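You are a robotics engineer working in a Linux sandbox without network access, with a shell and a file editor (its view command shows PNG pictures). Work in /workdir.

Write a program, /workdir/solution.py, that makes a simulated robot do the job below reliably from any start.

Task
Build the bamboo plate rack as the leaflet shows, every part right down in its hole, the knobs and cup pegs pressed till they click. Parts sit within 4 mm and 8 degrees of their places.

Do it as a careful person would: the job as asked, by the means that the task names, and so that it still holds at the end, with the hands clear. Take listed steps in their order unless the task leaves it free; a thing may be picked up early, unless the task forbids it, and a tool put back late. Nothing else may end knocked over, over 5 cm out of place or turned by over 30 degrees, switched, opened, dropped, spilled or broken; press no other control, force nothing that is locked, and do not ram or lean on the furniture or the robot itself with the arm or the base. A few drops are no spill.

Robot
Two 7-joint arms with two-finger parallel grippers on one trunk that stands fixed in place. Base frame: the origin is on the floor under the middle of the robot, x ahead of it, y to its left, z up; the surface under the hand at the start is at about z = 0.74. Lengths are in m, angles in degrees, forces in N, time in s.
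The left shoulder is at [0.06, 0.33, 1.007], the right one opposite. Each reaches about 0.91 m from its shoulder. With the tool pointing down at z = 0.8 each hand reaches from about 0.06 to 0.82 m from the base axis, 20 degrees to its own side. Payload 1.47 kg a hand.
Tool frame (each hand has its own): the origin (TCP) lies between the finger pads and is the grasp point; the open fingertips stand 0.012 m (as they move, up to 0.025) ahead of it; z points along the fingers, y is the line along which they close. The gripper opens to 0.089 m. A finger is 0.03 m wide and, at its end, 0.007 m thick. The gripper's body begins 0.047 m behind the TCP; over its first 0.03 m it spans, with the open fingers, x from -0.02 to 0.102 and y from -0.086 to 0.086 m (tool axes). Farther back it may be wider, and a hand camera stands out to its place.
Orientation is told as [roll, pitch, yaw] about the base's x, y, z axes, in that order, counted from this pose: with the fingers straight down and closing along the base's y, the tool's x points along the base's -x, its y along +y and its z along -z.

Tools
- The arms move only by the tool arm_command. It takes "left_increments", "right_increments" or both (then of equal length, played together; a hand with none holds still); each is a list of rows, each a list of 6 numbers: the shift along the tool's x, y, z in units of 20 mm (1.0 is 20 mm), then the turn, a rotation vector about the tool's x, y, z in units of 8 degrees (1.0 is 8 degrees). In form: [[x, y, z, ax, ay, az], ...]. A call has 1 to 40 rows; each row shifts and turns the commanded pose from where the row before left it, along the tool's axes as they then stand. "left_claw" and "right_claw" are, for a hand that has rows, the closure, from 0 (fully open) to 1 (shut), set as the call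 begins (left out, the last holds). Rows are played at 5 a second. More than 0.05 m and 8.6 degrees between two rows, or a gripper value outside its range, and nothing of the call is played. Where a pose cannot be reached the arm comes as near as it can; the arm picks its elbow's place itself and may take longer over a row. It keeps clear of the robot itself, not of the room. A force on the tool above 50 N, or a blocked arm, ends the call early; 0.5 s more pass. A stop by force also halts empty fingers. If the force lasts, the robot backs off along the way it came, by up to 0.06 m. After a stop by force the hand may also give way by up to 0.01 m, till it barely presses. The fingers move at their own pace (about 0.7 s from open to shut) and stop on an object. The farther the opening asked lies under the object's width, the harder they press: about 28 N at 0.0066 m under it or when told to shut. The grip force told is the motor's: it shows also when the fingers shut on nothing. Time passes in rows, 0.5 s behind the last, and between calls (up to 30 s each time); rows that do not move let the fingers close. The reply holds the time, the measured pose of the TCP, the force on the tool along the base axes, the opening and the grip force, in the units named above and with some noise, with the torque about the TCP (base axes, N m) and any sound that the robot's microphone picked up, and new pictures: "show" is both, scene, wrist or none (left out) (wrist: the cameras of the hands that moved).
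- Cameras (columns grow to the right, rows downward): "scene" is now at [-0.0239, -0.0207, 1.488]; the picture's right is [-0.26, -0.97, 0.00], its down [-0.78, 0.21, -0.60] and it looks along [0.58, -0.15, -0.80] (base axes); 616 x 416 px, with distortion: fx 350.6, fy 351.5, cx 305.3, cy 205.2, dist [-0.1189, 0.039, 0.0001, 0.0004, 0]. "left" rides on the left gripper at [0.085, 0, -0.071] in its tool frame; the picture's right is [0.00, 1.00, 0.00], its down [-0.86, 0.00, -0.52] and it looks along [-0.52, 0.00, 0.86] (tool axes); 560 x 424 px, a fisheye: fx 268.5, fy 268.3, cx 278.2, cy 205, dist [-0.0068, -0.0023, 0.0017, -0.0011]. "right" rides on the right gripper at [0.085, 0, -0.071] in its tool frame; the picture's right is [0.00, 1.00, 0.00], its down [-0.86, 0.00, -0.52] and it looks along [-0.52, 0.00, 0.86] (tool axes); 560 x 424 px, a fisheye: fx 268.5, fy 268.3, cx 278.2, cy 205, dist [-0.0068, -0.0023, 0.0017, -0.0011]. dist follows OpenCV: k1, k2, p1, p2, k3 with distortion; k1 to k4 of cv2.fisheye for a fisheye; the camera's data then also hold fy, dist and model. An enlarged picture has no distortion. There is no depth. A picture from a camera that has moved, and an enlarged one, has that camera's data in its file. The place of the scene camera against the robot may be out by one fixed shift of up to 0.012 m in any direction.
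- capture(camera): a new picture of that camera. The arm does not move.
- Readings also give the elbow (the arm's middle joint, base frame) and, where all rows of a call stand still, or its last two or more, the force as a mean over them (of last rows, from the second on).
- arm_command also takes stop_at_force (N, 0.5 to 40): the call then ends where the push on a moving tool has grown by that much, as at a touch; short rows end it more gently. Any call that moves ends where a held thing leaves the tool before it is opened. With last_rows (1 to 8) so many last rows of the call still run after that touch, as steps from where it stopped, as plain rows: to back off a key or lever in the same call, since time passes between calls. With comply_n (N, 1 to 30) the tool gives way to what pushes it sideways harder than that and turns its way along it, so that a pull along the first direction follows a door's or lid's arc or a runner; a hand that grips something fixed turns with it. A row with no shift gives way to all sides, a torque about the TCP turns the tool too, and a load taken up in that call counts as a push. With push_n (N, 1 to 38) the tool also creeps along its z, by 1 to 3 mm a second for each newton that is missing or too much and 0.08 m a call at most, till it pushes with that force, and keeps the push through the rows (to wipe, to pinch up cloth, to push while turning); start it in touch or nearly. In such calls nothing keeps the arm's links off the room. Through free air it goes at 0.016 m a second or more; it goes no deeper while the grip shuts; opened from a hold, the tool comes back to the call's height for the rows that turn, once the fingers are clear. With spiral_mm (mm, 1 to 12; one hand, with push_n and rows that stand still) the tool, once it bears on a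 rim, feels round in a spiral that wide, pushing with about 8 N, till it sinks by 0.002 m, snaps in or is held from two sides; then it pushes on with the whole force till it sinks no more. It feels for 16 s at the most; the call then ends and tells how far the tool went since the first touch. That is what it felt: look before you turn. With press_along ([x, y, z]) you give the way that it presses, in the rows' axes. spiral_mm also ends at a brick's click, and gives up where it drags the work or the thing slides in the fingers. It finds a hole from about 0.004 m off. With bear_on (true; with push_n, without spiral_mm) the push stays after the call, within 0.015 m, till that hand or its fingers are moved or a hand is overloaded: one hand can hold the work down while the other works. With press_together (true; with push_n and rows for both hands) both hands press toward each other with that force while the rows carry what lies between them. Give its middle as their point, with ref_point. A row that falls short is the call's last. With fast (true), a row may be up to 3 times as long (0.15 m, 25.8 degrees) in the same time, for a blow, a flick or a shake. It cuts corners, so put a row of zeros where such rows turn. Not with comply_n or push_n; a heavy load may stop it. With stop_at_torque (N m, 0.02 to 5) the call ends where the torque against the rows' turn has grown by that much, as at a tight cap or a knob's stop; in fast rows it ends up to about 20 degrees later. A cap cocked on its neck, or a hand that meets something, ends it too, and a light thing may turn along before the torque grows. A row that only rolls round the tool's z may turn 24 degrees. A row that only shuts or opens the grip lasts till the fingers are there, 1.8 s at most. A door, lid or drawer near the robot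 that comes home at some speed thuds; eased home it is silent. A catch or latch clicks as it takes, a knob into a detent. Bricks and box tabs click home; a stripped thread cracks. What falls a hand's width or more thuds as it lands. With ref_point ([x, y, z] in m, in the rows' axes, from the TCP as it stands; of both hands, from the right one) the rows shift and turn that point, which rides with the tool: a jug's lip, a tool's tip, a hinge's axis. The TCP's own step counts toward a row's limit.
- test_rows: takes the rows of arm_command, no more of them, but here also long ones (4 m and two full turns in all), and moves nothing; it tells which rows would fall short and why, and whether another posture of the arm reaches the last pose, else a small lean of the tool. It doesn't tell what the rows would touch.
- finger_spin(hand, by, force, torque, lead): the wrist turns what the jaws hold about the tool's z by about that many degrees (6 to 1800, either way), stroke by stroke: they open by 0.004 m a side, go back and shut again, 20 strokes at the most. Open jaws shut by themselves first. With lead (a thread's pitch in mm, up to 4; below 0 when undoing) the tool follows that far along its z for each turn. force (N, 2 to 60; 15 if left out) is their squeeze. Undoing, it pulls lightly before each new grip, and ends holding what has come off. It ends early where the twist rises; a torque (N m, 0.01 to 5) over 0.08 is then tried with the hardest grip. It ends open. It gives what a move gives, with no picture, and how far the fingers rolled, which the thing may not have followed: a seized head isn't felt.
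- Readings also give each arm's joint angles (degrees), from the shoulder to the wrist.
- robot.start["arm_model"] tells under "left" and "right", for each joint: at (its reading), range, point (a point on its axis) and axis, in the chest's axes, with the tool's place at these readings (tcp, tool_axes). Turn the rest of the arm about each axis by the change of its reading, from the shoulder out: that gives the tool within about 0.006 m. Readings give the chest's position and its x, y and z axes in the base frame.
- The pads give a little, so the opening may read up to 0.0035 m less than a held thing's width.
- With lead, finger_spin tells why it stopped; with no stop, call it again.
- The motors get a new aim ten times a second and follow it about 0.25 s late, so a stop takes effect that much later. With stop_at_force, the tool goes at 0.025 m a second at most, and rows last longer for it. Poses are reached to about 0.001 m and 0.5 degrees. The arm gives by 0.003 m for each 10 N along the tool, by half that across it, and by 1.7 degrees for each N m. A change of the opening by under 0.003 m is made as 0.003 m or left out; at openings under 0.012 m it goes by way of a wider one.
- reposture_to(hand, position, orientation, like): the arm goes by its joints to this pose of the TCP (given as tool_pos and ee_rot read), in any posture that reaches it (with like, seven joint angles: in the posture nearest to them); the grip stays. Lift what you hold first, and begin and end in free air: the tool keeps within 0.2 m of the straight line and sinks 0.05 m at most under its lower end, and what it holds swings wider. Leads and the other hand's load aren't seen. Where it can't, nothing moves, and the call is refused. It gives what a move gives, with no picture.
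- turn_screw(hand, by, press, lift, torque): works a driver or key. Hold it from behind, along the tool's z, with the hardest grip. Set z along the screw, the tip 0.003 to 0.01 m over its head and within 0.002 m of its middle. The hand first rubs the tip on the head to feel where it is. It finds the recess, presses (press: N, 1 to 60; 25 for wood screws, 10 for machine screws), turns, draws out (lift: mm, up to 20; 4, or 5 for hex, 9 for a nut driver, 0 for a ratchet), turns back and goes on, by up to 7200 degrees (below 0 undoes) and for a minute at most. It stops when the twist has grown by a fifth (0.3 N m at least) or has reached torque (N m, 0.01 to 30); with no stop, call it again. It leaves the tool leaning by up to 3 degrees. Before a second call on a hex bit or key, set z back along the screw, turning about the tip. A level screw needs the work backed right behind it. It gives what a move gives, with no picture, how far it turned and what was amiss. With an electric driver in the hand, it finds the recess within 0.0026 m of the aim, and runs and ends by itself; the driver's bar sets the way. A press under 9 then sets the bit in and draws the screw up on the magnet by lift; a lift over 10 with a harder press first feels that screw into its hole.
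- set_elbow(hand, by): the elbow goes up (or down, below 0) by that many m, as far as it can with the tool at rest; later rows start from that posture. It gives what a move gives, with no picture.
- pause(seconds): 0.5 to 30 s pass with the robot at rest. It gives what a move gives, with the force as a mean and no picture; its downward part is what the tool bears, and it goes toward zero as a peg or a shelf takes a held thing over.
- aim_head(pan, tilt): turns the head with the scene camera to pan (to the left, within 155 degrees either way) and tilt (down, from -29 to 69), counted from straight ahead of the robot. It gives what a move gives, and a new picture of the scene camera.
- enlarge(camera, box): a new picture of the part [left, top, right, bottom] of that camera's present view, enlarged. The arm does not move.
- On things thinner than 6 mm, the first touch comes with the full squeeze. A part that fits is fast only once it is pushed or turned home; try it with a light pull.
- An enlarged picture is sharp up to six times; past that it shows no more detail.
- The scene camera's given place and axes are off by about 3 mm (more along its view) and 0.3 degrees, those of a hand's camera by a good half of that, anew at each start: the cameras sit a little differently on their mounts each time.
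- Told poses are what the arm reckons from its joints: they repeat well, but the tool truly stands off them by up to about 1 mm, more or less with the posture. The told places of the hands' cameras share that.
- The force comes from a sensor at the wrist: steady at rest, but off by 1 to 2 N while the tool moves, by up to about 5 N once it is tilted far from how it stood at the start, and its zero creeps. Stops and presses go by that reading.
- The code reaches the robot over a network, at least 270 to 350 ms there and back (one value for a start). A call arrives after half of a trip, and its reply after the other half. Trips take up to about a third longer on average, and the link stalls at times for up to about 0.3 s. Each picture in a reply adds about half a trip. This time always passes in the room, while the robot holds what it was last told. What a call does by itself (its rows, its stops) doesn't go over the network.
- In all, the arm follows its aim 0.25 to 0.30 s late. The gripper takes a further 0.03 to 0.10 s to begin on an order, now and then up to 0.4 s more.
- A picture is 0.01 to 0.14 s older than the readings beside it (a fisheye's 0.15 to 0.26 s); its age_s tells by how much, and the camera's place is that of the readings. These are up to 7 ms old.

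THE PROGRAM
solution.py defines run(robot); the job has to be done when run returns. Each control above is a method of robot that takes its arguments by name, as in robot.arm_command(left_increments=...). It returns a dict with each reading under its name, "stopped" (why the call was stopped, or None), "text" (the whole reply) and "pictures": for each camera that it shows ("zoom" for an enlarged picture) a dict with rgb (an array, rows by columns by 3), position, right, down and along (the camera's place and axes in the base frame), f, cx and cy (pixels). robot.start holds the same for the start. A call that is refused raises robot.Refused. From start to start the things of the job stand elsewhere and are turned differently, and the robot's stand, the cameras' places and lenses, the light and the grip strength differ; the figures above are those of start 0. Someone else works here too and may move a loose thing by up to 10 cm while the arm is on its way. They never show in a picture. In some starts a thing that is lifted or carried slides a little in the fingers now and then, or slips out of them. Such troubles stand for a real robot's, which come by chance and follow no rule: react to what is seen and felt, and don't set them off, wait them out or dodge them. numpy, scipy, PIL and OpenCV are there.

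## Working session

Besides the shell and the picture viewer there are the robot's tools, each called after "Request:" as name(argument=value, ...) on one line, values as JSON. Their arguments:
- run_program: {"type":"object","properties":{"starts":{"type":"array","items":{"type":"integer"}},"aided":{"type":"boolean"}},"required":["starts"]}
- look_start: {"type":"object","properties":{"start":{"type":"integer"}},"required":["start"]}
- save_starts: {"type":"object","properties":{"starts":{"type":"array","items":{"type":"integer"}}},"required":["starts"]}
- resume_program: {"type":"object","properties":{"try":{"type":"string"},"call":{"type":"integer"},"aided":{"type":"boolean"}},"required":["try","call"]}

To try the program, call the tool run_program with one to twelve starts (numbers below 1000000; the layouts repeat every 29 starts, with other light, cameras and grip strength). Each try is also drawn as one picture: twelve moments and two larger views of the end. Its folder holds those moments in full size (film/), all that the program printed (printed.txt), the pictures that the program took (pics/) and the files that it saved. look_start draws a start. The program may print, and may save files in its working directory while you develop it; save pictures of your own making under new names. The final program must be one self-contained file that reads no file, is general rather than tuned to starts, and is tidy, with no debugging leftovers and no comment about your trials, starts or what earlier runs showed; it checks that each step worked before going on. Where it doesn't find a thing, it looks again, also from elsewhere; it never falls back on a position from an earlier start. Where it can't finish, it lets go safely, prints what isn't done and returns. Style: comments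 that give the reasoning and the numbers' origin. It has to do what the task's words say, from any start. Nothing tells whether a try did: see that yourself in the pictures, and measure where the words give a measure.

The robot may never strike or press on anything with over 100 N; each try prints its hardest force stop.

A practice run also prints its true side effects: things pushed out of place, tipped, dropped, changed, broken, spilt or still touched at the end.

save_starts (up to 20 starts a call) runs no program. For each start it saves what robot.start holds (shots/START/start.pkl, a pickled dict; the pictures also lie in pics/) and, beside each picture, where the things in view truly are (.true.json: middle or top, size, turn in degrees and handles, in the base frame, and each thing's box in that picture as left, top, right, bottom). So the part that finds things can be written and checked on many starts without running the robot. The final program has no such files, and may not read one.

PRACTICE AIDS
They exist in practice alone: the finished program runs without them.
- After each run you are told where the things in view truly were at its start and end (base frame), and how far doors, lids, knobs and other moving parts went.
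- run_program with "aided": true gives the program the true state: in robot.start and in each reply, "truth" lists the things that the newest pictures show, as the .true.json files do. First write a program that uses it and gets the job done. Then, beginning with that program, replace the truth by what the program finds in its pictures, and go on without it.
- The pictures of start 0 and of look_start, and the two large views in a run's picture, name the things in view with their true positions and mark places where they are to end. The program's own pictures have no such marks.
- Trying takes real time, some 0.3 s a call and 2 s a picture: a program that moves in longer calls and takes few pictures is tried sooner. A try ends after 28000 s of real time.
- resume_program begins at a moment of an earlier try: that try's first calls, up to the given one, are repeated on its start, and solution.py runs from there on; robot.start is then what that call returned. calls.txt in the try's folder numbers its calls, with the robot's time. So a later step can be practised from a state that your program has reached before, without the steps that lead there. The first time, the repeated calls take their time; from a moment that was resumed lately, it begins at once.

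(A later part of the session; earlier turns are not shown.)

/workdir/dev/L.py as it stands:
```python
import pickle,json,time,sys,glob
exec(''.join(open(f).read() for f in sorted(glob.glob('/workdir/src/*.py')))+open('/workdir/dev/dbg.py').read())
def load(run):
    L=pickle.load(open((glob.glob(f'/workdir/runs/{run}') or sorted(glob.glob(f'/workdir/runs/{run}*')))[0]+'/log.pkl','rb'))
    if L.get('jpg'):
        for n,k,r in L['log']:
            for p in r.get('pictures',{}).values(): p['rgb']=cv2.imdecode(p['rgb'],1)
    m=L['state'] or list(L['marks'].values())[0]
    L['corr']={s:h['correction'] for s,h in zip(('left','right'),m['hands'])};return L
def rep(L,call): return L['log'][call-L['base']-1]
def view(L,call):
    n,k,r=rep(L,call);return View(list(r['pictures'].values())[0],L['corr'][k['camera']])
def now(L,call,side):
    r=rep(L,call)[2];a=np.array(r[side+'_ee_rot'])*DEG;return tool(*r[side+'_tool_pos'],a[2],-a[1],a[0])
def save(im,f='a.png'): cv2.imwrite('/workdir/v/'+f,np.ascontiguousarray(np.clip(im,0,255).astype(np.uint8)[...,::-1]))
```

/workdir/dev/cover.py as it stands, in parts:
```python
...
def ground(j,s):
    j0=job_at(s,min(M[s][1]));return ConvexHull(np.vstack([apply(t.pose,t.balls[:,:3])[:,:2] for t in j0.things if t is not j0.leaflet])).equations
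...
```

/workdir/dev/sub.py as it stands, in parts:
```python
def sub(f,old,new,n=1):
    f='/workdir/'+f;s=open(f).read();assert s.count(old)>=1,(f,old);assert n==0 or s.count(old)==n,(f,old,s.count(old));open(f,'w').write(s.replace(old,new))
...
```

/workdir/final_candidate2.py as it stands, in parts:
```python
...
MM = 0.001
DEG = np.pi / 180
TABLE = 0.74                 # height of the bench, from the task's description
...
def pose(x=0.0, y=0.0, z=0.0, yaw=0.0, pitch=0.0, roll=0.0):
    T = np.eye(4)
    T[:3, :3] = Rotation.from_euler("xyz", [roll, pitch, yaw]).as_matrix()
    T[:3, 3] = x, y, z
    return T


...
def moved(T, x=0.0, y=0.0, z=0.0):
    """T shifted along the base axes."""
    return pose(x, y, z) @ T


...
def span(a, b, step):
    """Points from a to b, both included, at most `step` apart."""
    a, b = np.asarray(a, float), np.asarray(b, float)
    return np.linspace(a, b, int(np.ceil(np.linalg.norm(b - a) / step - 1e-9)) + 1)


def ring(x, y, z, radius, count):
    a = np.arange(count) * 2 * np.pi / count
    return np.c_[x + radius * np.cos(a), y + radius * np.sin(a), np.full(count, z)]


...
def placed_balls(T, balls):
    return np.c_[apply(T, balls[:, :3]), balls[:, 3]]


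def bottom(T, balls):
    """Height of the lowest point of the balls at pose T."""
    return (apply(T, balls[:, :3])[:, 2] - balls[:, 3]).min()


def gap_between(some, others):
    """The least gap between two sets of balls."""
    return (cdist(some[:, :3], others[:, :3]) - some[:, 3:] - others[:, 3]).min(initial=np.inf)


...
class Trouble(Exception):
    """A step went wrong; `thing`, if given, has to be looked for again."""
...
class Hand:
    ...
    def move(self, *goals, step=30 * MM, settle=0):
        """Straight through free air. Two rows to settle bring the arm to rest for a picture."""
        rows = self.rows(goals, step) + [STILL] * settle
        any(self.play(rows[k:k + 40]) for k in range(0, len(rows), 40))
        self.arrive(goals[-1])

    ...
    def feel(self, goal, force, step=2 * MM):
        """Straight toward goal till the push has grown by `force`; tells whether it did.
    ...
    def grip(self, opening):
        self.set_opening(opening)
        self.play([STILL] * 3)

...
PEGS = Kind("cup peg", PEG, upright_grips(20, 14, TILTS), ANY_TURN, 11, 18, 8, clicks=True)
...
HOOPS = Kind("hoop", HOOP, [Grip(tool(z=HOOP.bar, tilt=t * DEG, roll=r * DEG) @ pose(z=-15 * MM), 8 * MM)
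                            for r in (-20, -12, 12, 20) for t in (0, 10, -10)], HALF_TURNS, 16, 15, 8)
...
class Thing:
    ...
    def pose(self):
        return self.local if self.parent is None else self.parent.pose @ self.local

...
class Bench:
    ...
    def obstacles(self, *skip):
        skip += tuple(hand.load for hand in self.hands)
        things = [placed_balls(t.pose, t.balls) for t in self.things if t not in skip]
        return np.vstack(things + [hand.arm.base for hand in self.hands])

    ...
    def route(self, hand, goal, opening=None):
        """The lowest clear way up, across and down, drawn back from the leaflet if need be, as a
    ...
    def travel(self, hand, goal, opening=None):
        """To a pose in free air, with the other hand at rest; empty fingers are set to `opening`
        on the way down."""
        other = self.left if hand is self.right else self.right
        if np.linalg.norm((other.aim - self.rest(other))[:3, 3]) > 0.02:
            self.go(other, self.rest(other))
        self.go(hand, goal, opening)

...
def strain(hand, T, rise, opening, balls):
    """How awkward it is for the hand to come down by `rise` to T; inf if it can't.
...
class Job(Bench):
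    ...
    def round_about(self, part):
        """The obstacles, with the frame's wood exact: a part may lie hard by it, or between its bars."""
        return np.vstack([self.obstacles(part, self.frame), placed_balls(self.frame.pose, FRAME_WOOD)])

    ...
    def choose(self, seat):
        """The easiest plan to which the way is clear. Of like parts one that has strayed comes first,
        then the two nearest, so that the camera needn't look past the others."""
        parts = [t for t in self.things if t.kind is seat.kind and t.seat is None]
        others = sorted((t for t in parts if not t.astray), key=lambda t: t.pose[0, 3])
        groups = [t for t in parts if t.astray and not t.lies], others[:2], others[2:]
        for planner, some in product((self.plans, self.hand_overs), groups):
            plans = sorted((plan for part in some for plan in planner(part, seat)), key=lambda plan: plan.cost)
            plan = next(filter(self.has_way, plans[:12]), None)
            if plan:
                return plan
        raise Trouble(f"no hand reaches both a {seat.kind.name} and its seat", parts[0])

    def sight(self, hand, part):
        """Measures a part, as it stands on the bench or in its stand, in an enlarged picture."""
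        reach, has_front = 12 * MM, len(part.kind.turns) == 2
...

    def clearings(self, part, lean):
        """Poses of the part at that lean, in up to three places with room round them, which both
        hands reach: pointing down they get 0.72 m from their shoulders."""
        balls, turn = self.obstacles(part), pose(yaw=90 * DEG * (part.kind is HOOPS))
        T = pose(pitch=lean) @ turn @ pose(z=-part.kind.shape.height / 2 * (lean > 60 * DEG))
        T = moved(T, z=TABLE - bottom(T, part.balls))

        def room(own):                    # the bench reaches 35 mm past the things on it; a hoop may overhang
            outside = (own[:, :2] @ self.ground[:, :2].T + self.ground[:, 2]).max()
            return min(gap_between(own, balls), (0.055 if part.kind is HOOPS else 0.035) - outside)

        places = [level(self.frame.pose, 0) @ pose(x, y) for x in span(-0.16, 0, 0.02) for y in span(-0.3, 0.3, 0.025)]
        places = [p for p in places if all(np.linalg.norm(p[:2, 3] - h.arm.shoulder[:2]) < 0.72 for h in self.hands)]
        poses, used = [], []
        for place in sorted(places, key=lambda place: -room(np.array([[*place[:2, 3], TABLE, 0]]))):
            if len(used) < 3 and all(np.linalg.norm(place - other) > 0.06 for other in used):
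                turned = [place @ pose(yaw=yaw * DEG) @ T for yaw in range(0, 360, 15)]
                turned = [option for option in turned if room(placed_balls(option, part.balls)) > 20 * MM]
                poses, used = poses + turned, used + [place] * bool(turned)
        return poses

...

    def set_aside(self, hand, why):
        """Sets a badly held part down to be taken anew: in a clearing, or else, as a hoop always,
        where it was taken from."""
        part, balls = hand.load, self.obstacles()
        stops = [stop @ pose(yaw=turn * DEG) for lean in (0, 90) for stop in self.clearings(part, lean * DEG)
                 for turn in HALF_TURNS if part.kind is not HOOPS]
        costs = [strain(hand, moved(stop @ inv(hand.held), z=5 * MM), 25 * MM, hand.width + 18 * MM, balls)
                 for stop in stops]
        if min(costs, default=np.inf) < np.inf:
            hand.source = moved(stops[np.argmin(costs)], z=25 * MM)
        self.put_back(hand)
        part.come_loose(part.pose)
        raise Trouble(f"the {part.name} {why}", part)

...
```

View /tmp/m103.png

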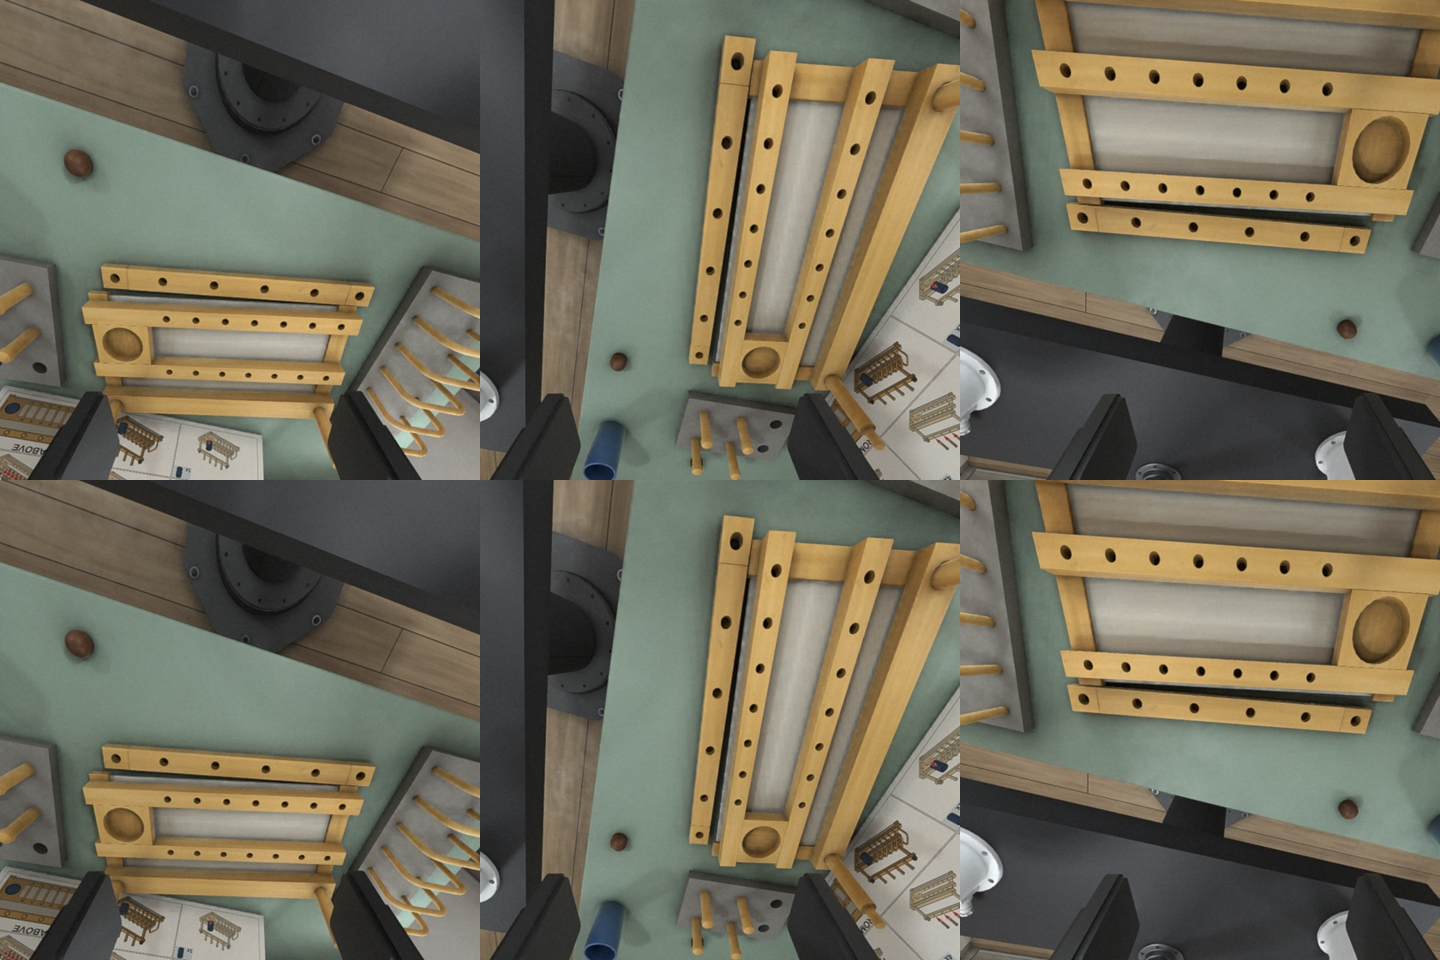

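```bash
cd /workdir && cat src/a_geometry.py
```

```text
"""Builds the bamboo plate rack: posts, cup rail, knobs, cup pegs, plate hoops and spoon pot.

The hands' cameras first find every thing roughly by its colour and shape. For each part the
program then picks the hand and the grip that clear the other things best, measures the part
in an enlarged picture and takes it. Over the seat it measures the part in the fingers and the
holes below in the same pictures, so that the camera's own errors cancel, and feels the part in.
A part counts as done when touch, a picture and, for knobs and pegs, the click all say so.

A thing that isn't where it was is looked for again. A part that has fallen is found by its colour
and stood up in a clear place; one that has tipped in the fingers is set down and taken anew.
"""

import copy
from collections import namedtuple
from itertools import product
from operator import itemgetter

import cv2
import numpy as np
from scipy.optimize import differential_evolution, least_squares
from scipy.spatial import ConvexHull
from scipy.spatial.distance import cdist
from scipy.spatial.transform import Rotation

MM = 0.001
DEG = np.pi / 180
TABLE = 0.74                 # height of the bench, from the task's description


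# ----------------------------------------------------------------------------
# Poses are 4 x 4 matrices in the base frame.
# ----------------------------------------------------------------------------

def pose(x=0.0, y=0.0, z=0.0, yaw=0.0, pitch=0.0, roll=0.0):
    T = np.eye(4)
    T[:3, :3] = Rotation.from_euler("xyz", [roll, pitch, yaw]).as_matrix()
    T[:3, 3] = x, y, z
    return T


def twist(d):
    """The pose made of a shift d[:3] and a rotation vector d[3:]."""
    T = np.eye(4)
    T[:3, :3] = Rotation.from_rotvec(d[3:]).as_matrix()
    T[:3, 3] = d[:3]
    return T


def untwist(T):
    return np.r_[T[:3, 3], Rotation.from_matrix(T[:3, :3]).as_rotvec()]


def inv(T):
    return np.linalg.inv(T)


def apply(T, points):
    return np.asarray(points) @ T[:3, :3].T + T[:3, 3]


def moved(T, x=0.0, y=0.0, z=0.0):
    """T shifted along the base axes."""
    return pose(x, y, z) @ T


def yaw_of(T):
    return np.arctan2(T[1, 0], T[0, 0])


def lean_of(T):
    """Angle between the pose's z axis and the vertical."""
    return np.arccos(np.clip(T[2, 2], -1, 1))


def unit(v):
    return v / np.maximum(np.linalg.norm(v, axis=-1, keepdims=True), 1e-12)


def span(a, b, step):
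    """Points from a to b, both included, at most `step` apart."""
    a, b = np.asarray(a, float), np.asarray(b, float)
    return np.linspace(a, b, int(np.ceil(np.linalg.norm(b - a) / step - 1e-9)) + 1)


def ring(x, y, z, radius, count):
    a = np.arange(count) * 2 * np.pi / count
    return np.c_[x + radius * np.cos(a), y + radius * np.sin(a), np.full(count, z)]


def chain(a, b, radius):
    """Balls (x, y, z, radius) that fill a rod from a to b."""
    centres = span(a, b, max(radius, 5 * MM))
    return np.c_[centres, np.full(len(centres), radius)]


def block(low, high):
    """Small balls that fill a box with those corners, in mm."""
    steps = [span((a + 2) * MM, (b - 2) * MM, 6 * MM) for a, b in zip(low, high)]
    return np.stack(np.meshgrid(*steps, [3 * MM]), axis=-1).reshape(-1, 4)


def placed_balls(T, balls):
    return np.c_[apply(T, balls[:, :3]), balls[:, 3]]


def bottom(T, balls):
    """Height of the lowest point of the balls at pose T."""
    return (apply(T, balls[:, :3])[:, 2] - balls[:, 3]).min()


def gap_between(some, others):
    """The least gap between two sets of balls."""
    return (cdist(some[:, :3], others[:, :3]) - some[:, 3:] - others[:, 3]).min(initial=np.inf)


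def headroom(some, others):
    """The least gap as some balls are lifted straight up past those others that are over them."""
    reach = some[:, 3:] + others[:, 3]
    return np.min(cdist(some[:, :2], others[:, :2]) - reach, where=others[:, 2] > some[:, 2:3] + reach, initial=np.inf)


def extent(T, balls, margin):
    """Points that enclose the balls at pose T."""
    return np.vstack([apply(T, balls[:, :3]) + way * (balls[:, 3:] + margin) for way in np.r_[np.eye(3), -np.eye(3)]])


# ----------------------------------------------------------------------------
# Shapes. Each gives `balls`, which stand for it in collision checks, and
# `outline(eye)`: points of the edges seen from `eye`, with their outward
# normals and their tangents. All sizes were measured in enlarged pictures.
# ----------------------------------------------------------------------------

class Turned:
    """A solid of revolution about z, from its profile [(z, radius), ...] in mm."""

    def __init__(self, profile, look):
        self.look = look
        self.z, self.r = np.array(profile, float).T * MM
        self.height = self.z[-1]
        corners = np.c_[np.r_[0, self.r, 0], np.r_[self.z[0], self.z, self.z[-1]]]
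        steps = np.diff(corners, axis=0)
        slopes = np.arctan2(-steps[:, 0], steps[:, 1])     # elevation of each face's normal
        samples = []
        for i, slope in enumerate(slopes):
            samples += [(*p, slope) for p in span(corners[i], corners[i + 1], MM)]
            if i + 1 < len(slopes) and slopes[i + 1] > slope:   # a convex corner has a fan of normals
                samples += [(*corners[i + 1], s) for s in span(slope, slopes[i + 1], 0.25 * DEG)]
        self.samples = np.array(samples)
        z = span(self.r[1], self.height - self.r[-2], 5 * MM)
        self.balls = np.c_[0 * z, 0 * z, z, np.interp(z, self.z, self.r) + 0.5 * MM]

    def outline(self, eye):
        # The surface is seen edge-on where its normal is square to the line of sight.
        r, z, slope = self.samples.T
        reach, bearing = np.hypot(eye[0], eye[1]) + 1e-9, np.arctan2(eye[1], eye[0])
        cosine = (r + np.tan(slope) * (z - eye[2])) / reach
        seen = np.abs(cosine) < 1
        a = bearing + np.r_[np.arccos(cosine[seen]), -np.arccos(cosine[seen])]
        r, z, slope = np.tile(self.samples[seen].T, 2)
        points = np.c_[r * np.cos(a), r * np.sin(a), z]
        normals = np.c_[np.cos(slope) * np.cos(a), np.cos(slope) * np.sin(a), np.sin(slope)]
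        sight = unit(eye - points)
        probe = points[:, None] + sight[:, None] * np.linspace(-0.06, 0.06, 60)[:, None]
        solid = np.interp(probe[..., 2], self.z, self.r, left=-1, right=-1)
        free = (np.hypot(probe[..., 0], probe[..., 1]) > solid - 0.2 * MM).all(axis=1)
        return points[free], normals[free], np.cross(normals, sight)[free]


class Hoop:
    """A U of 8 mm rod in the x-z plane, feet at z = 0, legs 80 mm apart."""

    look = "wood"
    radius, half, bar, bend = 4 * MM, 40 * MM, 89 * MM, 18 * MM
    height = bar + radius

    def __init__(self):
        a = span(0, 90 * DEG, 4 * DEG)
        side = np.vstack([
            span([self.half, 0, 5 * MM], [self.half, 0, self.bar - self.bend], MM)[:-1],
            np.c_[self.half - self.bend * (1 - np.cos(a)), 0 * a, self.bar - self.bend * (1 - np.sin(a))],
            span([self.half - self.bend, 0, self.bar], [0, 0, self.bar], MM)[1:-1]])
        self.axis = np.vstack([side, side[::-1] * [-1, 1, 1]])
        self.along = unit(np.gradient(self.axis, axis=0))
        self.balls = np.c_[self.axis[::5], np.full(len(self.axis[::5]), self.radius + 0.5 * MM)]
        self.foot = Turned([(0, 3), (1, 4), (12, 4)], "wood")

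    def outline(self, eye):
        toward = eye - self.axis
        toward -= self.along * (toward * self.along).sum(axis=1, keepdims=True)
        sine = np.minimum(self.radius / np.linalg.norm(toward, axis=1, keepdims=True), 1)
        sideways = np.cross(self.along, unit(toward)) * np.sqrt(1 - sine ** 2)
        normals = [sine * unit(toward) + s * sideways for s in (1, -1)]
        points = [self.axis + self.radius * n for n in normals]
        for x in (self.half, -self.half):
            p, n, _ = self.foot.outline(eye - [x, 0, 0])
            points.append(p[p[:, 2] < 5 * MM] + [x, 0, 0])
            normals.append(n[p[:, 2] < 5 * MM])
        points, normals = np.vstack(points), np.vstack(normals)
        sight = unit(eye - points)
        gap = np.linalg.norm(np.cross(self.axis[None, ::2] - points[:, None], sight[:, None]), axis=2)
        free = gap.min(axis=1) > self.radius - 0.3 * MM
        return points[free], normals[free], np.cross(normals, sight)[free]


class Holes:
    """The rims of round holes [(x, y, z, radius), ...] in level faces."""

    look = "hole"

    def __init__(self, holes):
        self.points = np.vstack([ring(*h, int(h[3] * 8000)) for h in holes])
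        self.normals = np.vstack([ring(0, 0, 0, 1, int(h[3] * 8000)) for h in holes])

    def outline(self, eye):
        seen = self.points[:, 2] < eye[2]
        return self.points[seen], self.normals[seen], np.cross(self.normals[seen], [0, 0, 1])


POST = Turned([(0, 8), (1, 9), (109.7, 9), (110, 8.7), (110.01, 5), (132.5, 5), (134, 3.7)], "wood")
POST_SHOULDER = 110 * MM     # the rail rests here
PEG = Turned([(0, 4), (1, 5), (11, 5), (11.01, 7), (61, 7), (67, 8.5), (73, 7.5), (76, 0.3)], "wood")
KNOB = Turned([(0, 11.7), (0.3, 12), (12, 12), (12.01, 11.4), (17, 10.9), (20.5, 7.5), (22, 0.3)], "knob")
POT = Turned([(0, 24), (1, 25), (84, 25), (85, 24.5)], "pot")
HOOP = Hoop()

# The frame's origin is the middle of its top face; x points to its back bar, y to the left.
FRAME_TOP = TABLE + 36 * MM
POST_SEATS = [(72 * MM, y * MM) for y in (150, -150)]
HOOP_SEATS = [(-30 * MM, (146 - 36 * k) * MM) for k in range(7)]
POT_SEAT = (-30 * MM, -128 * MM)
FRAME_BALLS = np.vstack(
    [chain([x * MM, -0.16, -14 * MM], [x * MM, 0.16, -14 * MM], 15 * MM) for x in (-72, 10, 72)]
    + [chain([-0.078, y * MM, -14 * MM], [0.078, y * MM, -14 * MM], 15 * MM) for y in (-155, -128, 155)])
# Its wood more exactly: three bars, two low cross bars and the pot's block.
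FRAME_WOOD = np.vstack([block((a, -170, -22), (b, 170, 0)) for a, b in ((-82, -58), (-2, 22), (56, 88))]
                       + [block((-93, y, -36), (93, y + 24, -20)) for y in (-170, 146)]
                       + [block((-58, -162, -22), (-2, -94, 0))])


class Rail:
    """The cup rail, 330 x 26 x 16 mm, along y, with its underside at z = 0."""

    look, height = "wood", 16 * MM
    post_holes = [(0, y * MM, 16 * MM, 5.7 * MM) for y in (150, -150)]
    peg_holes = [(0, y * MM, 16 * MM, 5.5 * MM) for y in (93, 31, -31, -93)]
    balls = np.vstack([chain([x * MM, -0.158, 8 * MM], [x * MM, 0.158, 8 * MM], 8.5 * MM) for x in (-5, 5)])

    def outline(self, eye):
        # An edge shows where one of its two faces is turned to the eye and the other isn't.
        half, middle, edges = np.array([13, 165, 8]) * MM, np.array([0, 0, 8 * MM]), []
        for k, a, b in product(range(3), (-1, 1), (-1, 1)):
            along, one, other = np.roll(np.eye(3), -k, axis=0) * [[1], [a], [b]]
            if ((eye - middle - half * one) @ one > 0) != ((eye - middle - half * other) @ other > 0):
                corner = middle + half * (one + other)
                edges += [(p, one + other, along) for p in span(corner - half * along, corner + half * along, MM)]
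        return np.array(edges).transpose(1, 0, 2)


RAIL = Rail()

# The two grey stands that the parts come in; origins in the middle, on the bench.
HOOP_SPOTS = [pose(40 * MM * k, 0, 4 * MM, yaw=90 * DEG) for k in range(-3, 4)]
POST_SPOTS = [pose(60 * MM, y * MM, 6 * MM) for y in (30, -30)]
PEG_SPOTS = [pose(x * MM, y * MM, 9 * MM) for x in (-60, 0) for y in (30, -30)]
STAND_TOP = 20 * MM
PEG_STAND_BALLS = np.vstack([chain([-0.08, y, 0.012], [0.08, y, 0.012], 0.013) for y in span(-0.04, 0.04, 0.02)])
HOOP_STAND_BALLS = np.vstack([chain([-0.13, y, 0.008], [0.13, y, 0.008], 0.013) for y in span(-0.045, 0.045, 0.02)])

# The leaflet stands on the bench, 0.41 m wide and 0.32 m high, and leans back; origin: the middle
# of its foot. Its balls begin 3 mm before it and end 10 mm beside it, as it is found less exactly.
LEAFLET_LEAN = 14 * DEG
LEAFLET_BALLS = placed_balls(pose(pitch=LEAFLET_LEAN), np.array(
    [[0.017, y, z, 0.02] for y in span(-0.195, 0.195, 0.02) for z in span(0.02, 0.31, 0.02)]))
LEAFLET_DEPTH = 0.11         # of its base plate
WALL_BALLS = np.array([[0.1, y, z, 0.1] for y in span(-0.8, 0.6, 0.06) for z in span(0.03, 0.63, 0.06)])
```

```bash
cd /workdir && cp -r src src_old10 && for r in 038_start31 038_start35 039_start37 041_start41 043_start43 043_start48 043_start62 044_start66 048_start85; do echo "== $r"; grep -n -B4 -m1 "TROUBLE.*slipped" runs/$r/trace.txt | cut -c1-130; grep -m2 "   fallen" runs/$r/trace.txt | cut -c1-100; done; cat dev/off.py; cat dev/smoke.py | head -40
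```

```text
== 038_start31
57-45 t=95.5 r n=5 [0.5971, -0.4346, 0.8729] [0.3, 0.3, 35.2] F [0.2, -0.5, -0.1] w 0.018 28.1 {'ght_claw': 1.0} J [-7.9, 20.6, -3
58-46 t=98.3 r n=5 [0.5969, -0.4341, 0.9742] [0.3, 0.3, 35.2] F [0.1, -0.3, 0.1] w 0.0 22.2 {'ght_claw': 1.0} J [-7.3, 14.9, -4.1,
59-47 t=99.8 r n=3 [0.597, -0.4342, 0.9741] [0.3, 0.3, 35.2] F [0.1, -0.2, 0.0] w 0.0 22.6 {'ght_claw': 1.0} J [-7.3, 14.9, -4.1, 
60-48 t=101.5 r n=3 [0.597, -0.4342, 0.9741] [0.3, 0.3, 35.2] F [0.3, -0.3, 0.0] w 0.018 0.1 {'ght_claw': 0.8} J [-7.3, 14.9, -4.1
61:!!!! TROUBLE the post has slipped out of the fingers
   fallen 1 [0.5962, -0.4363, 0.8132] lean 0 c[79, 77, 76] s0.99
== 038_start35
431-339 t=686.4 l n=1 [0.5631, 0.2712, 0.8981] [-11.9, 0.1, 90.0] F [0.0, 0.4, -0.5] w 0.008 26.8 {'eft_claw': 1.0} J [9.7, 4.4, -
432-340 t=688.6 l n=0 [0.4983, 0.1443, 0.9072] [-8.9, -0.6, 42.6] F [0.3, 0.3, -0.6] w 0.0 19.8 {} J [15.7, -0.1, 6.2, 129.8, 4.9,
433-341 t=690.1 l n=3 [0.4984, 0.1444, 0.9073] [-8.9, -0.6, 42.7] F [0.4, 0.2, -0.5] w 0.0 18.9 {'eft_claw': 1.0} J [15.6, -0.1, 6
434-342 t=691.8 l n=3 [0.4984, 0.1444, 0.9073] [-8.9, -0.6, 42.7] F [0.4, 0.2, -0.6] w 0.008 0.1 {'eft_claw': 0.91} J [15.6, -0.1,
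435:!!!! TROUBLE the hoop has slipped out of the fingers
   fallen 14 [0.4564, 0.1845, 0.7566] lean 78 c[82, 82, 82] s0.95
== 039_start37
11-252 t=547.4 r n=1 [0.5131, -0.295, 0.8414] [0.0, -8.0, -53.9] F [-0.9, 0.2, -0.4] w 0.014 28.3 {'ght_claw': 1.0} J [9.2, 5.8, -
12-253 t=551.1 r n=0 [0.4461, -0.2046, 0.9034] [1.2, 4.8, -175.3] F [-0.2, 0.3, 0.1] w 0.0 22.9 {} J [18.7, -10.3, 0.4, 140.3, -3.
13-254 t=552.5 r n=3 [0.4462, -0.2045, 0.9034] [1.3, 4.8, -175.3] F [-0.7, 0.5, -0.1] w 0.0 22.5 {'ght_claw': 1.0} J [18.7, -10.2,
14-255 t=554.3 r n=3 [0.4462, -0.2045, 0.9034] [1.3, 4.8, -175.3] F [-0.7, 0.4, 0.1] w 0.014 0.1 {'ght_claw': 0.84} J [18.7, -10.2
15:!!!! TROUBLE the cup peg has slipped out of the fingers
   fallen 18 [0.3567, -0.2077, 0.7481] lean 89 c[83, 82, 82] s0.99
   fallen 6 [0.357, -0.2077, 0.7479] lean 89 c[83, 83, 82] s0.99
== 041_start41
236-183 t=376.2 r n=2 [0.444, -0.4701, 0.8805] [0.1, -8.0, -47.9] F [0.1, -0.6, 0.1] w 0.0137 27.9 {'ght_claw': 1.0} J [-16.6, -8.
237-184 t=378.3 r n=0 [0.4646, -0.4151, 0.8959] [2.6, -6.9, -75.9] F [0.0, 1.2, 0.5] w 0.0 22.5 {} J [-11.6, -8.5, 1.7, 140.3, -7.
238-185 t=379.8 r n=3 [0.4638, -0.4174, 0.8955] [2.6, -6.9, -76.0] F [0.2, -0.4, -0.2] w 0.0 22.6 {'ght_claw': 1.0} J [-11.8, -8.6
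239-186 t=381.4 r n=3 [0.4639, -0.4174, 0.8955] [2.6, -6.9, -76.0] F [0.2, -0.3, -0.1] w 0.0141 0.0 {'ght_claw': 0.84} J [-11.8, -
240:!!!! TROUBLE the cup peg has slipped out of the fingers
   fallen 16 [0.4427, -0.3399, 0.7465] lean 89 c[82, 82, 79] s0.94
   fallen 1 [0.3576, -0.3044, 0.778] lean 0 c[79, 79, 77] s1.00
== 043_start43
286-223 t=461.9 r n=1 [0.5237, -0.3956, 0.8412] [0.1, -8.2, -62.0] F [-1.1, 0.0, -0.6] w 0.014 27.8 {'ght_claw': 1.0} J [-3.5, 7.7
287-224 t=464.9 r n=0 [0.4944, -0.3042, 0.8939] [1.0, 3.4, -162.4] F [-0.8, 0.6, 0.1] w 0.0 22.3 {} J [4.1, -3.4, -0.7, 134.5, -0.
288-225 t=466.4 r n=3 [0.4942, -0.3051, 0.8936] [1.0, 3.4, -162.4] F [-1.0, 0.0, -0.1] w 0.0 22.7 {'ght_claw': 1.0} J [4.1, -3.3, 
289-226 t=468.1 r n=3 [0.4942, -0.3051, 0.8936] [1.0, 3.4, -162.4] F [-0.7, 0.0, -0.1] w 0.014 0.1 {'ght_claw': 0.84} J [4.1, -3.3
290:!!!! TROUBLE the cup peg has slipped out of the fingers
   fallen 14 [0.3931, -0.3245, 0.748] lean 92 c[80, 78, 79] s0.98
   fallen 0 [0.3938, -0.3246, 0.7472] lean 88 c[81, 80, 80] s1.00
== 043_start48
533-419 t=873.5 l n=1 [0.5808, 0.3469, 0.8978] [12.0, 0.2, -84.7] F [1.1, 0.0, -1.4] w 0.008 0.3 {'eft_claw': 1.0} J [-0.8, 6.9, -
534-420 t=874.4 l n=0 [0.5809, 0.3469, 0.8978] [12.0, 0.2, -84.7] F [1.1, 0.2, -1.2] w 0.0 20.1 {} J [-0.9, 6.9, -0.8, 124.4, -1.4
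535-421 t=875.9 l n=3 [0.5809, 0.3469, 0.8978] [12.0, 0.2, -84.7] F [1.0, 0.0, -1.3] w 0.0 20.4 {'eft_claw': 1.0} J [-0.9, 6.9, -0
536-422 t=877.5 l n=3 [0.5809, 0.3469, 0.8978] [12.0, 0.2, -84.7] F [1.0, 0.0, -1.4] w 0.008 0.0 {'eft_claw': 0.91} J [-0.9, 6.9, 
537:!!!! TROUBLE the hoop has slipped out of the fingers
   fallen 1 [0.3345, 0.0869, 0.778] lean 0 c[78, 76, 78] s1.00
   fallen 16 [0.5843, 0.3471, 0.7865] lean 0 c[76, 74, 74] s0.99
== 043_start62
286-223 t=452.1 r n=1 [0.567, -0.3815, 0.8402] [-0.1, -7.9, 46.1] F [0.2, 0.2, 0.0] w 0.0132 1.2 {'ght_claw': 1.0} J [-7.8, 14.4, 
287-224 t=453.0 r n=0 [0.5671, -0.3812, 0.8411] [-0.1, -7.9, 46.1] F [0.1, 0.0, -0.1] w 0.0 22.8 {} J [-7.8, 14.3, 0.2, 122.7, 10.
288-225 t=454.5 r n=3 [0.5672, -0.3813, 0.8411] [-0.1, -7.9, 46.1] F [0.1, 0.0, -0.3] w 0.0 22.7 {'ght_claw': 1.0} J [-7.8, 14.3, 
289-226 t=456.1 r n=3 [0.5672, -0.3813, 0.8411] [-0.1, -7.9, 46.1] F [0.1, 0.1, -0.2] w 0.014 0.0 {'ght_claw': 0.84} J [-7.8, 14.3
290:!!!! TROUBLE the cup peg has slipped out of the fingers
   fallen 16 [0.5212, -0.4277, 0.7681] lean 89 c[81, 81, 81] s0.99
   fallen 0 [0.3837, -0.0933, 0.778] lean 0 c[78, 78, 77] s1.00
== 044_start66
298-      miss [-0.59 0.30 1.27 | 0.05 0.10 -0.11]
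299-231 t=483.9 r n=0 [0.5094, -0.3146, 0.893] [0.4, -4.3, -86.1] F [-0.6, 0.8, -0.7] w 0.0 22.7 {} J [2.7, 1.3, 1.0, 128.5, -5.7,
300-232 t=485.3 r n=3 [0.5098, -0.3147, 0.8932] [0.5, -4.5, -85.9] F [-1.0, 0.5, -0.2] w 0.0 22.5 {'ght_claw': 1.0} J [2.7, 1.3, 1
301-233 t=487.1 r n=3 [0.5098, -0.3147, 0.8932] [0.5, -4.5, -85.9] F [-0.9, 0.5, -0.3] w 0.014 0.0 {'ght_claw': 0.84} J [2.7, 1.3,
302:!!!! TROUBLE the cup peg has slipped out of the fingers
   fallen 2 [0.4876, -0.2913, 0.7673] lean 90 c[81, 81, 80] s0.99
   fallen 15 [0.366, -0.0376, 0.778] lean 0 c[77, 78, 77] s0.99
== 048_start85
182-141 t=291.4 r n=1 [0.4665, -0.2347, 0.8035] [0.1, -8.1, -15.3] F [0.4, -0.2, 0.5] w 0.0241 27.8 {'ght_claw': 1.0} J [13.0, 3.9
183-142 t=294.3 r n=0 [0.4931, -0.2041, 0.8576] [1.3, 1.5, -111.9] F [0.3, 0.2, 0.7] w 0.0 21.5 {} J [17.3, 4.2, -1.3, 132.0, 0.7,
184-143 t=295.8 r n=3 [0.4928, -0.2046, 0.8571] [1.2, 1.4, -111.9] F [0.1, -0.1, 0.3] w 0.0 20.2 {'ght_claw': 1.0} J [17.3, 4.3, -
185-144 t=297.6 r n=3 [0.4928, -0.2046, 0.8571] [1.2, 1.4, -111.9] F [0.1, 0.2, 0.4] w 0.0241 0.2 {'ght_claw': 0.73} J [17.3, 4.3,
186:!!!! TROUBLE the knob has slipped out of the fingers
   fallen 12 [0.5203, -0.1893, 0.751] lean 0 c[82, 79, 80] s0.96
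# offline job at a mark of a run
exec(open('/workdir/dev/L.py').read())
DROPS={};TIPS={};UNTIL=99;BASE=0;STATE='';exec(open('/workdir/dev/wrap.py').read())
class Rb: pass
def offline(run,step):
    L=pickle.load(open(sorted(glob.glob(f'/workdir/runs/{run}*'))[0]+'/log.pkl','rb'));m=L['marks'][step]
    r=Rb();r.start=dict(L['start']);r.start['pictures']={h:dict(d['lens'],rgb=np.zeros((2,2,3))) for h,d in zip(('left','right'),m['hands'])}
    j=Job(r);j.SEATS=j.seats();restore(j,m)
    for h in j.hands:
        rs=[x[2] for x in L['log'][:max(m['call']-L['base'],0)] if h.side+'_tool_pos' in x[2]]
        if rs: h.reply=rs[-1]
    return j
# replays the replies of an earlier try to solution.py, as far as its calls agree
import pickle,cv2,os,runpy,sys,glob
L=pickle.load(open(sorted(glob.glob('/workdir/runs/'+(sys.argv[1] if len(sys.argv)>1 else '020_start5')+'*'))[0]+'/log.pkl','rb'))
class End(BaseException): pass
class Robot:
    start=L['start'];n=0
    class Refused(Exception): pass
    def __getattr__(s,name):
        def call(**k):
            if s.n>=min(len(L['log']),int(sys.argv[2]) if len(sys.argv)>2 else 60) or L['log'][s.n][0]!=name: print('replay ends at',s.n,name);raise End
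            r=L['log'][s.n][2];s.n+=1
            for p in r.get('pictures',{}).values(): p['rgb']=cv2.imdecode(p['rgb'],1)
            return r
        return call
os.makedirs('/tmp/smoke',exist_ok=True);os.chdir('/tmp/smoke')
try: runpy.run_path('/workdir/solution.py')['run'](Robot())
except End: pass
```

```bash
cd /workdir && grep -l "LOST" runs/*/printed.txt | while read f; do echo "$f: $(grep -h 'lost:' $f | tr '\n' ';' | cut -c1-200) $(grep -o 'LOST[0-9]*' $f | tr '\n' ' ')"; done | tail -40; echo; for r in $(ls runs | cut -c1-3 | sort -u); do ok=$(cat runs/${r}_*/printed.txt 2>/dev/null | grep -o "OK[0-9]\+" | wc -l); lo=$(cat runs/${r}_*/printed.txt 2>/dev/null| grep -o "LOST[0-9]\+" | wc -l); [ $((ok+lo)) -gt 0 ] && echo "$r ok=$ok lost=$lo"; done
```

```text
runs/030_start1/printed.txt:   lost: the fallen knob can't be found;  lost: the hoop isn't right down;  lost: no hand reaches the fallen pot; LOST3 LOST14 LOST16 
runs/030_start16/printed.txt:   lost: no hand reaches both a knob and its seat;  lost: the fingers missed the cup peg;  lost: the right hand fell short of its goal (None);  lost: the fallen pot can't be found; LOST3 LOST6 LOST14 LOST16 
runs/030_start17/printed.txt:   lost: no hand reaches the fallen knob; LOST4 
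runs/030_start2/printed.txt:   lost: the rack isn't where it was; LOST7 
runs/030_start9/printed.txt:   lost: no hand reaches both a knob and its seat;  lost: the left hand has no clear way; LOST3 LOST10 
runs/031_start10/printed.txt:   lost: the right hand has no clear way; LOST9 
runs/031_start3/printed.txt:   lost: the fallen knob can't be found;  lost: no hand reaches the fallen cup peg;  lost: the fallen hoop can't be found;  lost: no hand reaches the fallen hoop; LOST4 LOST5 LOST9 LOST12 
runs/031_start4/printed.txt:   lost: the fallen knob can't be found;  lost: no hand reaches the fallen cup peg;  lost: the fallen pot can't be found; LOST3 LOST6 LOST16 
runs/031_start6/printed.txt:   lost: the knob doesn't go in;  lost: no hand reaches the fallen cup peg; LOST4 LOST5 
runs/031_start8/printed.txt:   lost: no hand reaches the fallen hoop;  lost: no hand reaches the fallen hoop; LOST11 LOST15 
runs/032_start11/printed.txt:   lost: the right hand has no clear way; LOST14 
runs/032_start15/printed.txt:   lost: the left arm can't reach its goal; LOST9 
runs/033_start18/printed.txt:   lost: the fallen hoop can't be found;  lost: the fallen hoop can't be found; LOST9 LOST10 
runs/035_start0/printed.txt:   lost: the fallen hoop can't be found; LOST14 
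runs/035_start12/printed.txt:   lost: the right hand has no clear way; LOST16 
runs/035_start13/printed.txt:   lost: the knob doesn't go in; LOST3 

030 ok=13 lost=11
031 ok=14 lost=12
032 ok=6 lost=2
033 ok=10 lost=2
035 ok=43 lost=3
```

```bash
cd /workdir && cat dev/sub.py && python3 - <<'E'
exec(open('/workdir/dev/sub.py').read())
sub(D,'''    def clearings(self, part, lean):
        """Poses of the part at that lean, in up to three places with room round them, which both
        hands reach: pointing down they get 0.72 m from their shoulders."""
        balls, turn = self.obstacles(part), pose(yaw=90 * DEG * (part.kind is HOOPS))
        T = pose(pitch=lean) @ turn @ pose(z=-part.kind.shape.height / 2 * (lean > 60 * DEG))
        T = moved(T, z=TABLE - bottom(T, part.balls))

        def room(own):                    # the bench reaches 35 mm past the things on it; a hoop may overhang
            outside = (own[:, :2] @ self.ground[:, :2].T + self.ground[:, 2]).max()
            return min(gap_between(own, balls), (0.055 if part.kind is HOOPS else 0.035) - outside)

''','''    def to_edge(self, own):
        """How far the balls are from the bench's edge at least: it reaches 35 mm past the things on it."""
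        return 0.035 - (own[:, :2] @ self.ground[:, :2].T + self.ground[:, 2]).max()

    def clearings(self, part, lean):
        """Poses of the part at that lean, in up to three places with room round them, which both
        hands reach: pointing down they get 0.72 m from their shoulders."""
        balls, turn = self.obstacles(part), pose(yaw=90 * DEG * (part.kind is HOOPS))
        T = pose(pitch=lean) @ turn @ pose(z=-part.kind.shape.height / 2 * (lean > 60 * DEG))
        T = moved(T, z=TABLE - bottom(T, part.balls))

        def room(own):                    # a hoop may overhang
            return min(gap_between(own, balls), self.to_edge(own) + 0.02 * (part.kind is HOOPS))

''')
sub(D,'''    def set_aside(self, hand, why):''','''    def plan_slide(self, part):
        """The hand, its pose on the part's top and the shift that gains the part most room; or None."""
        own, balls = placed_balls(part.pose, part.balls), self.round_about(part)
        gap, middle = gap_between(own, balls), own[:, :3].mean(axis=0)
        near = own[np.linalg.norm(own[:, :3] - middle, axis=1).argsort()[:4]]
        top = pose(*near[:, :2].mean(axis=0), (near[:, 2] + near[:, 3]).max())
        if top[2, 3] - bottom(part.pose, part.balls) > 55 * MM or part.sunk:      # it would topple, or is held
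            return None

        def room(shift):
            gaps = [gap_between(own + np.r_[some, 0], balls) for some in span(0 * shift, shift, 5 * MM)]
            return min(gaps[-1], self.to_edge(own + np.r_[shift, 0])) if min(gaps) > min(gap, 0) - MM else -np.inf

        shift = max(ring(0, 0, 0, 25 * MM, 24), key=room)
        if room(shift) > gap + 5 * MM:
            options = [(max(strain(hand, moved(T, *share * shift), 30 * MM, 0, balls) for share in (0, 1)), hand, T)
                       for hand in self.hands for T in (top @ turn @ push for turn in PEGS.turns for push in PEGS.pushes)]
            for cost, hand, T in sorted(options, key=itemgetter(0))[:12]:
                if cost < np.inf and self.route(hand, moved(T, z=30 * MM), 0):
                    return hand, T, shift
        return None

    def slide_clear(self, part):
        """Where a part lies too close to something for a finger to fit between them, the shut
        fingertips press on its top and draw it away; tells whether there was a way to."""
        slide = self.plan_slide(part)
        if slide:
            hand, T, shift = slide
            self.travel(hand, moved(T, z=30 * MM), 0)
            hand.grip(0)
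            if hand.feel(moved(T, z=-10 * MM), 3):
                hand.move(moved(hand.aim, *shift), step=2 * MM)
            hand.move(moved(hand.aim, z=30 * MM), step=4 * MM)
        return bool(slide)

    def set_aside(self, hand, why):''')
sub(D,'''            if plan:
                return plan
        raise Trouble(f"no hand reaches both''','''            if plan:
                return plan
        for part in parts:
            if part.astray and self.slide_clear(part):
                raise Trouble(f"the {part.name} had to be slid clear", part)
        raise Trouble(f"no hand reaches both''')
E
python3 build.py 3 && python3 dev/smoke.py
```

```text
def sub(f,old,new,n=1):
    f='/workdir/'+f;s=open(f).read();assert s.count(old)>=1,(f,old);assert n==0 or s.count(old)==n,(f,old,s.count(old));open(f,'w').write(s.replace(old,new))
def between(f,a,b):
    s=open('/workdir/'+f).read();i=s.index(a);return s[i:s.index(b,i)]
A,B,C,D,W='src/a_geometry.py','src/b_vision.py','src/c_hand.py','src/d_job.py','dev/wrap.py'
replay ends at 40 arm_command
 t=80
```

Request:
run_program(starts=[103])

```text
start 103: the program ran to its end; ended at 219 s after 101 calls; force stops 0; side effects: none; picture: runs/051_start103/film.png
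truly, at the start (base frame, m): plate rack frame middle [0.483, -0.003, 0.758], turned -77.0 degrees; plate hoop middle [0.311, 0.257, 0.791], turned 2.0 degrees; plate hoop middle [0.351, 0.259, 0.791], turned 2.0 degrees; plate hoop middle [0.391, 0.26, 0.791], turned 2.0 degrees; plate hoop middle [0.431, 0.261, 0.791], turned 2.0 degrees; plate hoop middle [0.471, 0.262, 0.791], turned 2.0 degrees; plate hoop middle [0.511, 0.263, 0.791], turned 2.0 degrees; plate hoop middle [0.551, 0.265, 0.791], turned 2.0 degrees; cup rail middle [0.31, 0.008, 0.748], turned -93.0 degrees; rack post middle [0.562, -0.248, 0.813], turned -86.0 degrees; rack post middle [0.566, -0.308, 0.813], turned -86.0 degrees; spoon pot middle [0.306, -0.355, 0.782], turned 64.0 degrees; post knob middle [0.296, -0.204, 0.751], turned -92.0 degrees; post knob middle [0.473, -0.393, 0.751], turned 108.0 degrees; cup peg middle [0.502, -0.252, 0.787], turned -86.0 degrees; cup peg middle [0.506, -0.312, 0.787], turned -86.0 degrees
truly, at the end (base frame, m): plate rack frame middle [0.483, -0.003, 0.758], turned -77.0 degrees; plate hoop middle [0.311, 0.257, 0.791], turned 2.0 degrees; plate hoop middle [0.351, 0.259, 0.791], turned 2.0 degrees; plate hoop middle [0.391, 0.26, 0.791], turned 2.0 degrees; plate hoop middle [0.431, 0.261, 0.791], turned 2.0 degrees; plate hoop middle [0.471, 0.262, 0.791], turned 2.0 degrees; plate hoop middle [0.511, 0.263, 0.791], turned 2.0 degrees; plate hoop middle [0.551, 0.265, 0.791], turned 2.0 degrees; cup rail middle [0.553, 0.012, 0.876], turned -77.0 degrees; rack post middle [0.586, -0.133, 0.825], turned -75.0 degrees; rack post middle [0.52, 0.159, 0.825], turned -120.0 degrees; spoon pot middle [0.306, -0.355, 0.782], turned 64.0 degrees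; post knob middle [0.296, -0.204, 0.751], turned -92.0 degrees; post knob middle [0.473, -0.393, 0.751], turned 108.0 degrees; cup peg middle [0.502, -0.252, 0.787], turned -86.0 degrees; cup peg middle [0.506, -0.312, 0.787], turned -86.0 degrees
The rack is built.
 t=218
```

```bash
cd /workdir && grep -n "==== step 2" -A22 runs/051_start103/trace.txt | cut -c1-110 | head -30; SLIP=88 python3 build.py 3 051_start103 2
```

```text
99:==== step 2 cup rail call 76
100-77 t=168.4 r n=1 [0.585, -0.1338, 0.9465] [-0.1, 0.2, -17.5] F [-0.2, -0.1, 0.4] w 0.0284 0.0 {'ght_claw':
101-      miss [0.62 -0.63 1.37 | 0.22 0.12 0.19]
102-78 t=170.6 r n=0 [0.3593, -0.4402, 1.08] [-0.1, -0.1, -50.2] F [0.1, 0.1, 0.4] w 0.0284 0.0 {} J [-21.2, -
103-79 t=172.2 r n=3 [0.3596, -0.4399, 1.0801] [-0.2, 0.0, -50.1] F [0.3, 0.0, 0.5] w 0.0284 0.1 {'ght_claw': 
104-80 t=178.9 l n=0 [0.31, 0.0061, 0.7969] [0.0, 0.1, -93.0] F [0.0, -0.1, 0.2] w 0.0889 0.0 {} J [51.0, 6.5,
105-81 t=180.8 l n=3 [0.3102, 0.0061, 0.7971] [0.0, 0.1, -93.0] F [-0.1, -0.1, 0.1] w 0.0439 0.1 {'eft_claw': 
106-82 enlarge {'camera': 'left', 'box': [129, 38, 429, 338]} 
107-    fit_082_15_sight hole [-0.35 2.26 0.16 | -0.14 0.01 0.16] sup 1.00 sw -0.20 n=123
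108-    fit_082_16_sight hole [-0.52 2.26 0.03 | -0.15 0.01 0.17] sup 0.84 sw -0.22 n=106
109-    fit_082_17_sight hole [-0.20 2.24 0.29 | -0.11 0.01 0.11] sup 0.66 sw -0.17 n=85
110-83 t=183.3 l n=1 [0.3098, 0.0081, 0.7891] [0.0, 0.0, -93.0] F [-0.1, -0.2, 0.1] w 0.0439 0.0 {'eft_claw': 
111-84 t=185.2 l n=5 [0.3098, 0.008, 0.767] [0.0, 0.1, -93.0] F [-0.1, -0.1, 0.1] w 0.0439 0.0 {'at_force': 5,
112-85 t=187.2 l n=3 [0.3097, 0.008, 0.7673] [0.0, 0.0, -92.9] F [0.1, -0.2, 0.2] w 0.0259 28.1 {'eft_claw': 1
113-86 t=188.7 l n=3 [0.3101, 0.0087, 0.7821] [0.0, 0.1, -93.0] F [0.0, -0.2, -0.7] w 0.0259 28.3 {'eft_claw':
114-87 t=189.9 l n=1 [0.3097, 0.0083, 0.8021] [0.0, 0.1, -93.0] F [-0.1, -0.4, -0.8] w 0.0259 27.3 {'eft_claw'
115-88 t=191.3 l n=0 [0.3792, -0.0159, 0.875] [-0.2, 0.1, -85.0] F [0.1, 0.0, -0.6] w 0.0259 28.4 {} J [48.0, 
116-89 t=193.3 l n=0 [0.5535, 0.013, 0.9559] [-0.2, -0.1, -77.5] F [-0.1, -0.3, -0.7] w 0.0259 27.6 {} J [33.4
117-90 t=194.8 l n=3 [0.5531, 0.0128, 0.9561] [-0.2, -0.1, -77.5] F [-0.2, -0.4, -0.9] w 0.0259 27.7 {'eft_cla
118-91 enlarge {'camera': 'left', 'box': [93, 49, 393, 349]} 
119-92 t=196.9 l n=3 [0.5527, 0.0133, 0.9313] [-0.2, -0.1, -77.5] F [0.2, -0.1, -0.7] w 0.0259 27.9 {'eft_claw
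120-93 enlarge {'camera': 'left', 'box': [88, 49, 388, 349]} 
121-    fit_093_18_hand0 hole [0.40 -0.21 0.20 | 0.08 -0.10 0.03] sup 0.95 sw -0.18 n=227
resume 051_start103 call 88
```

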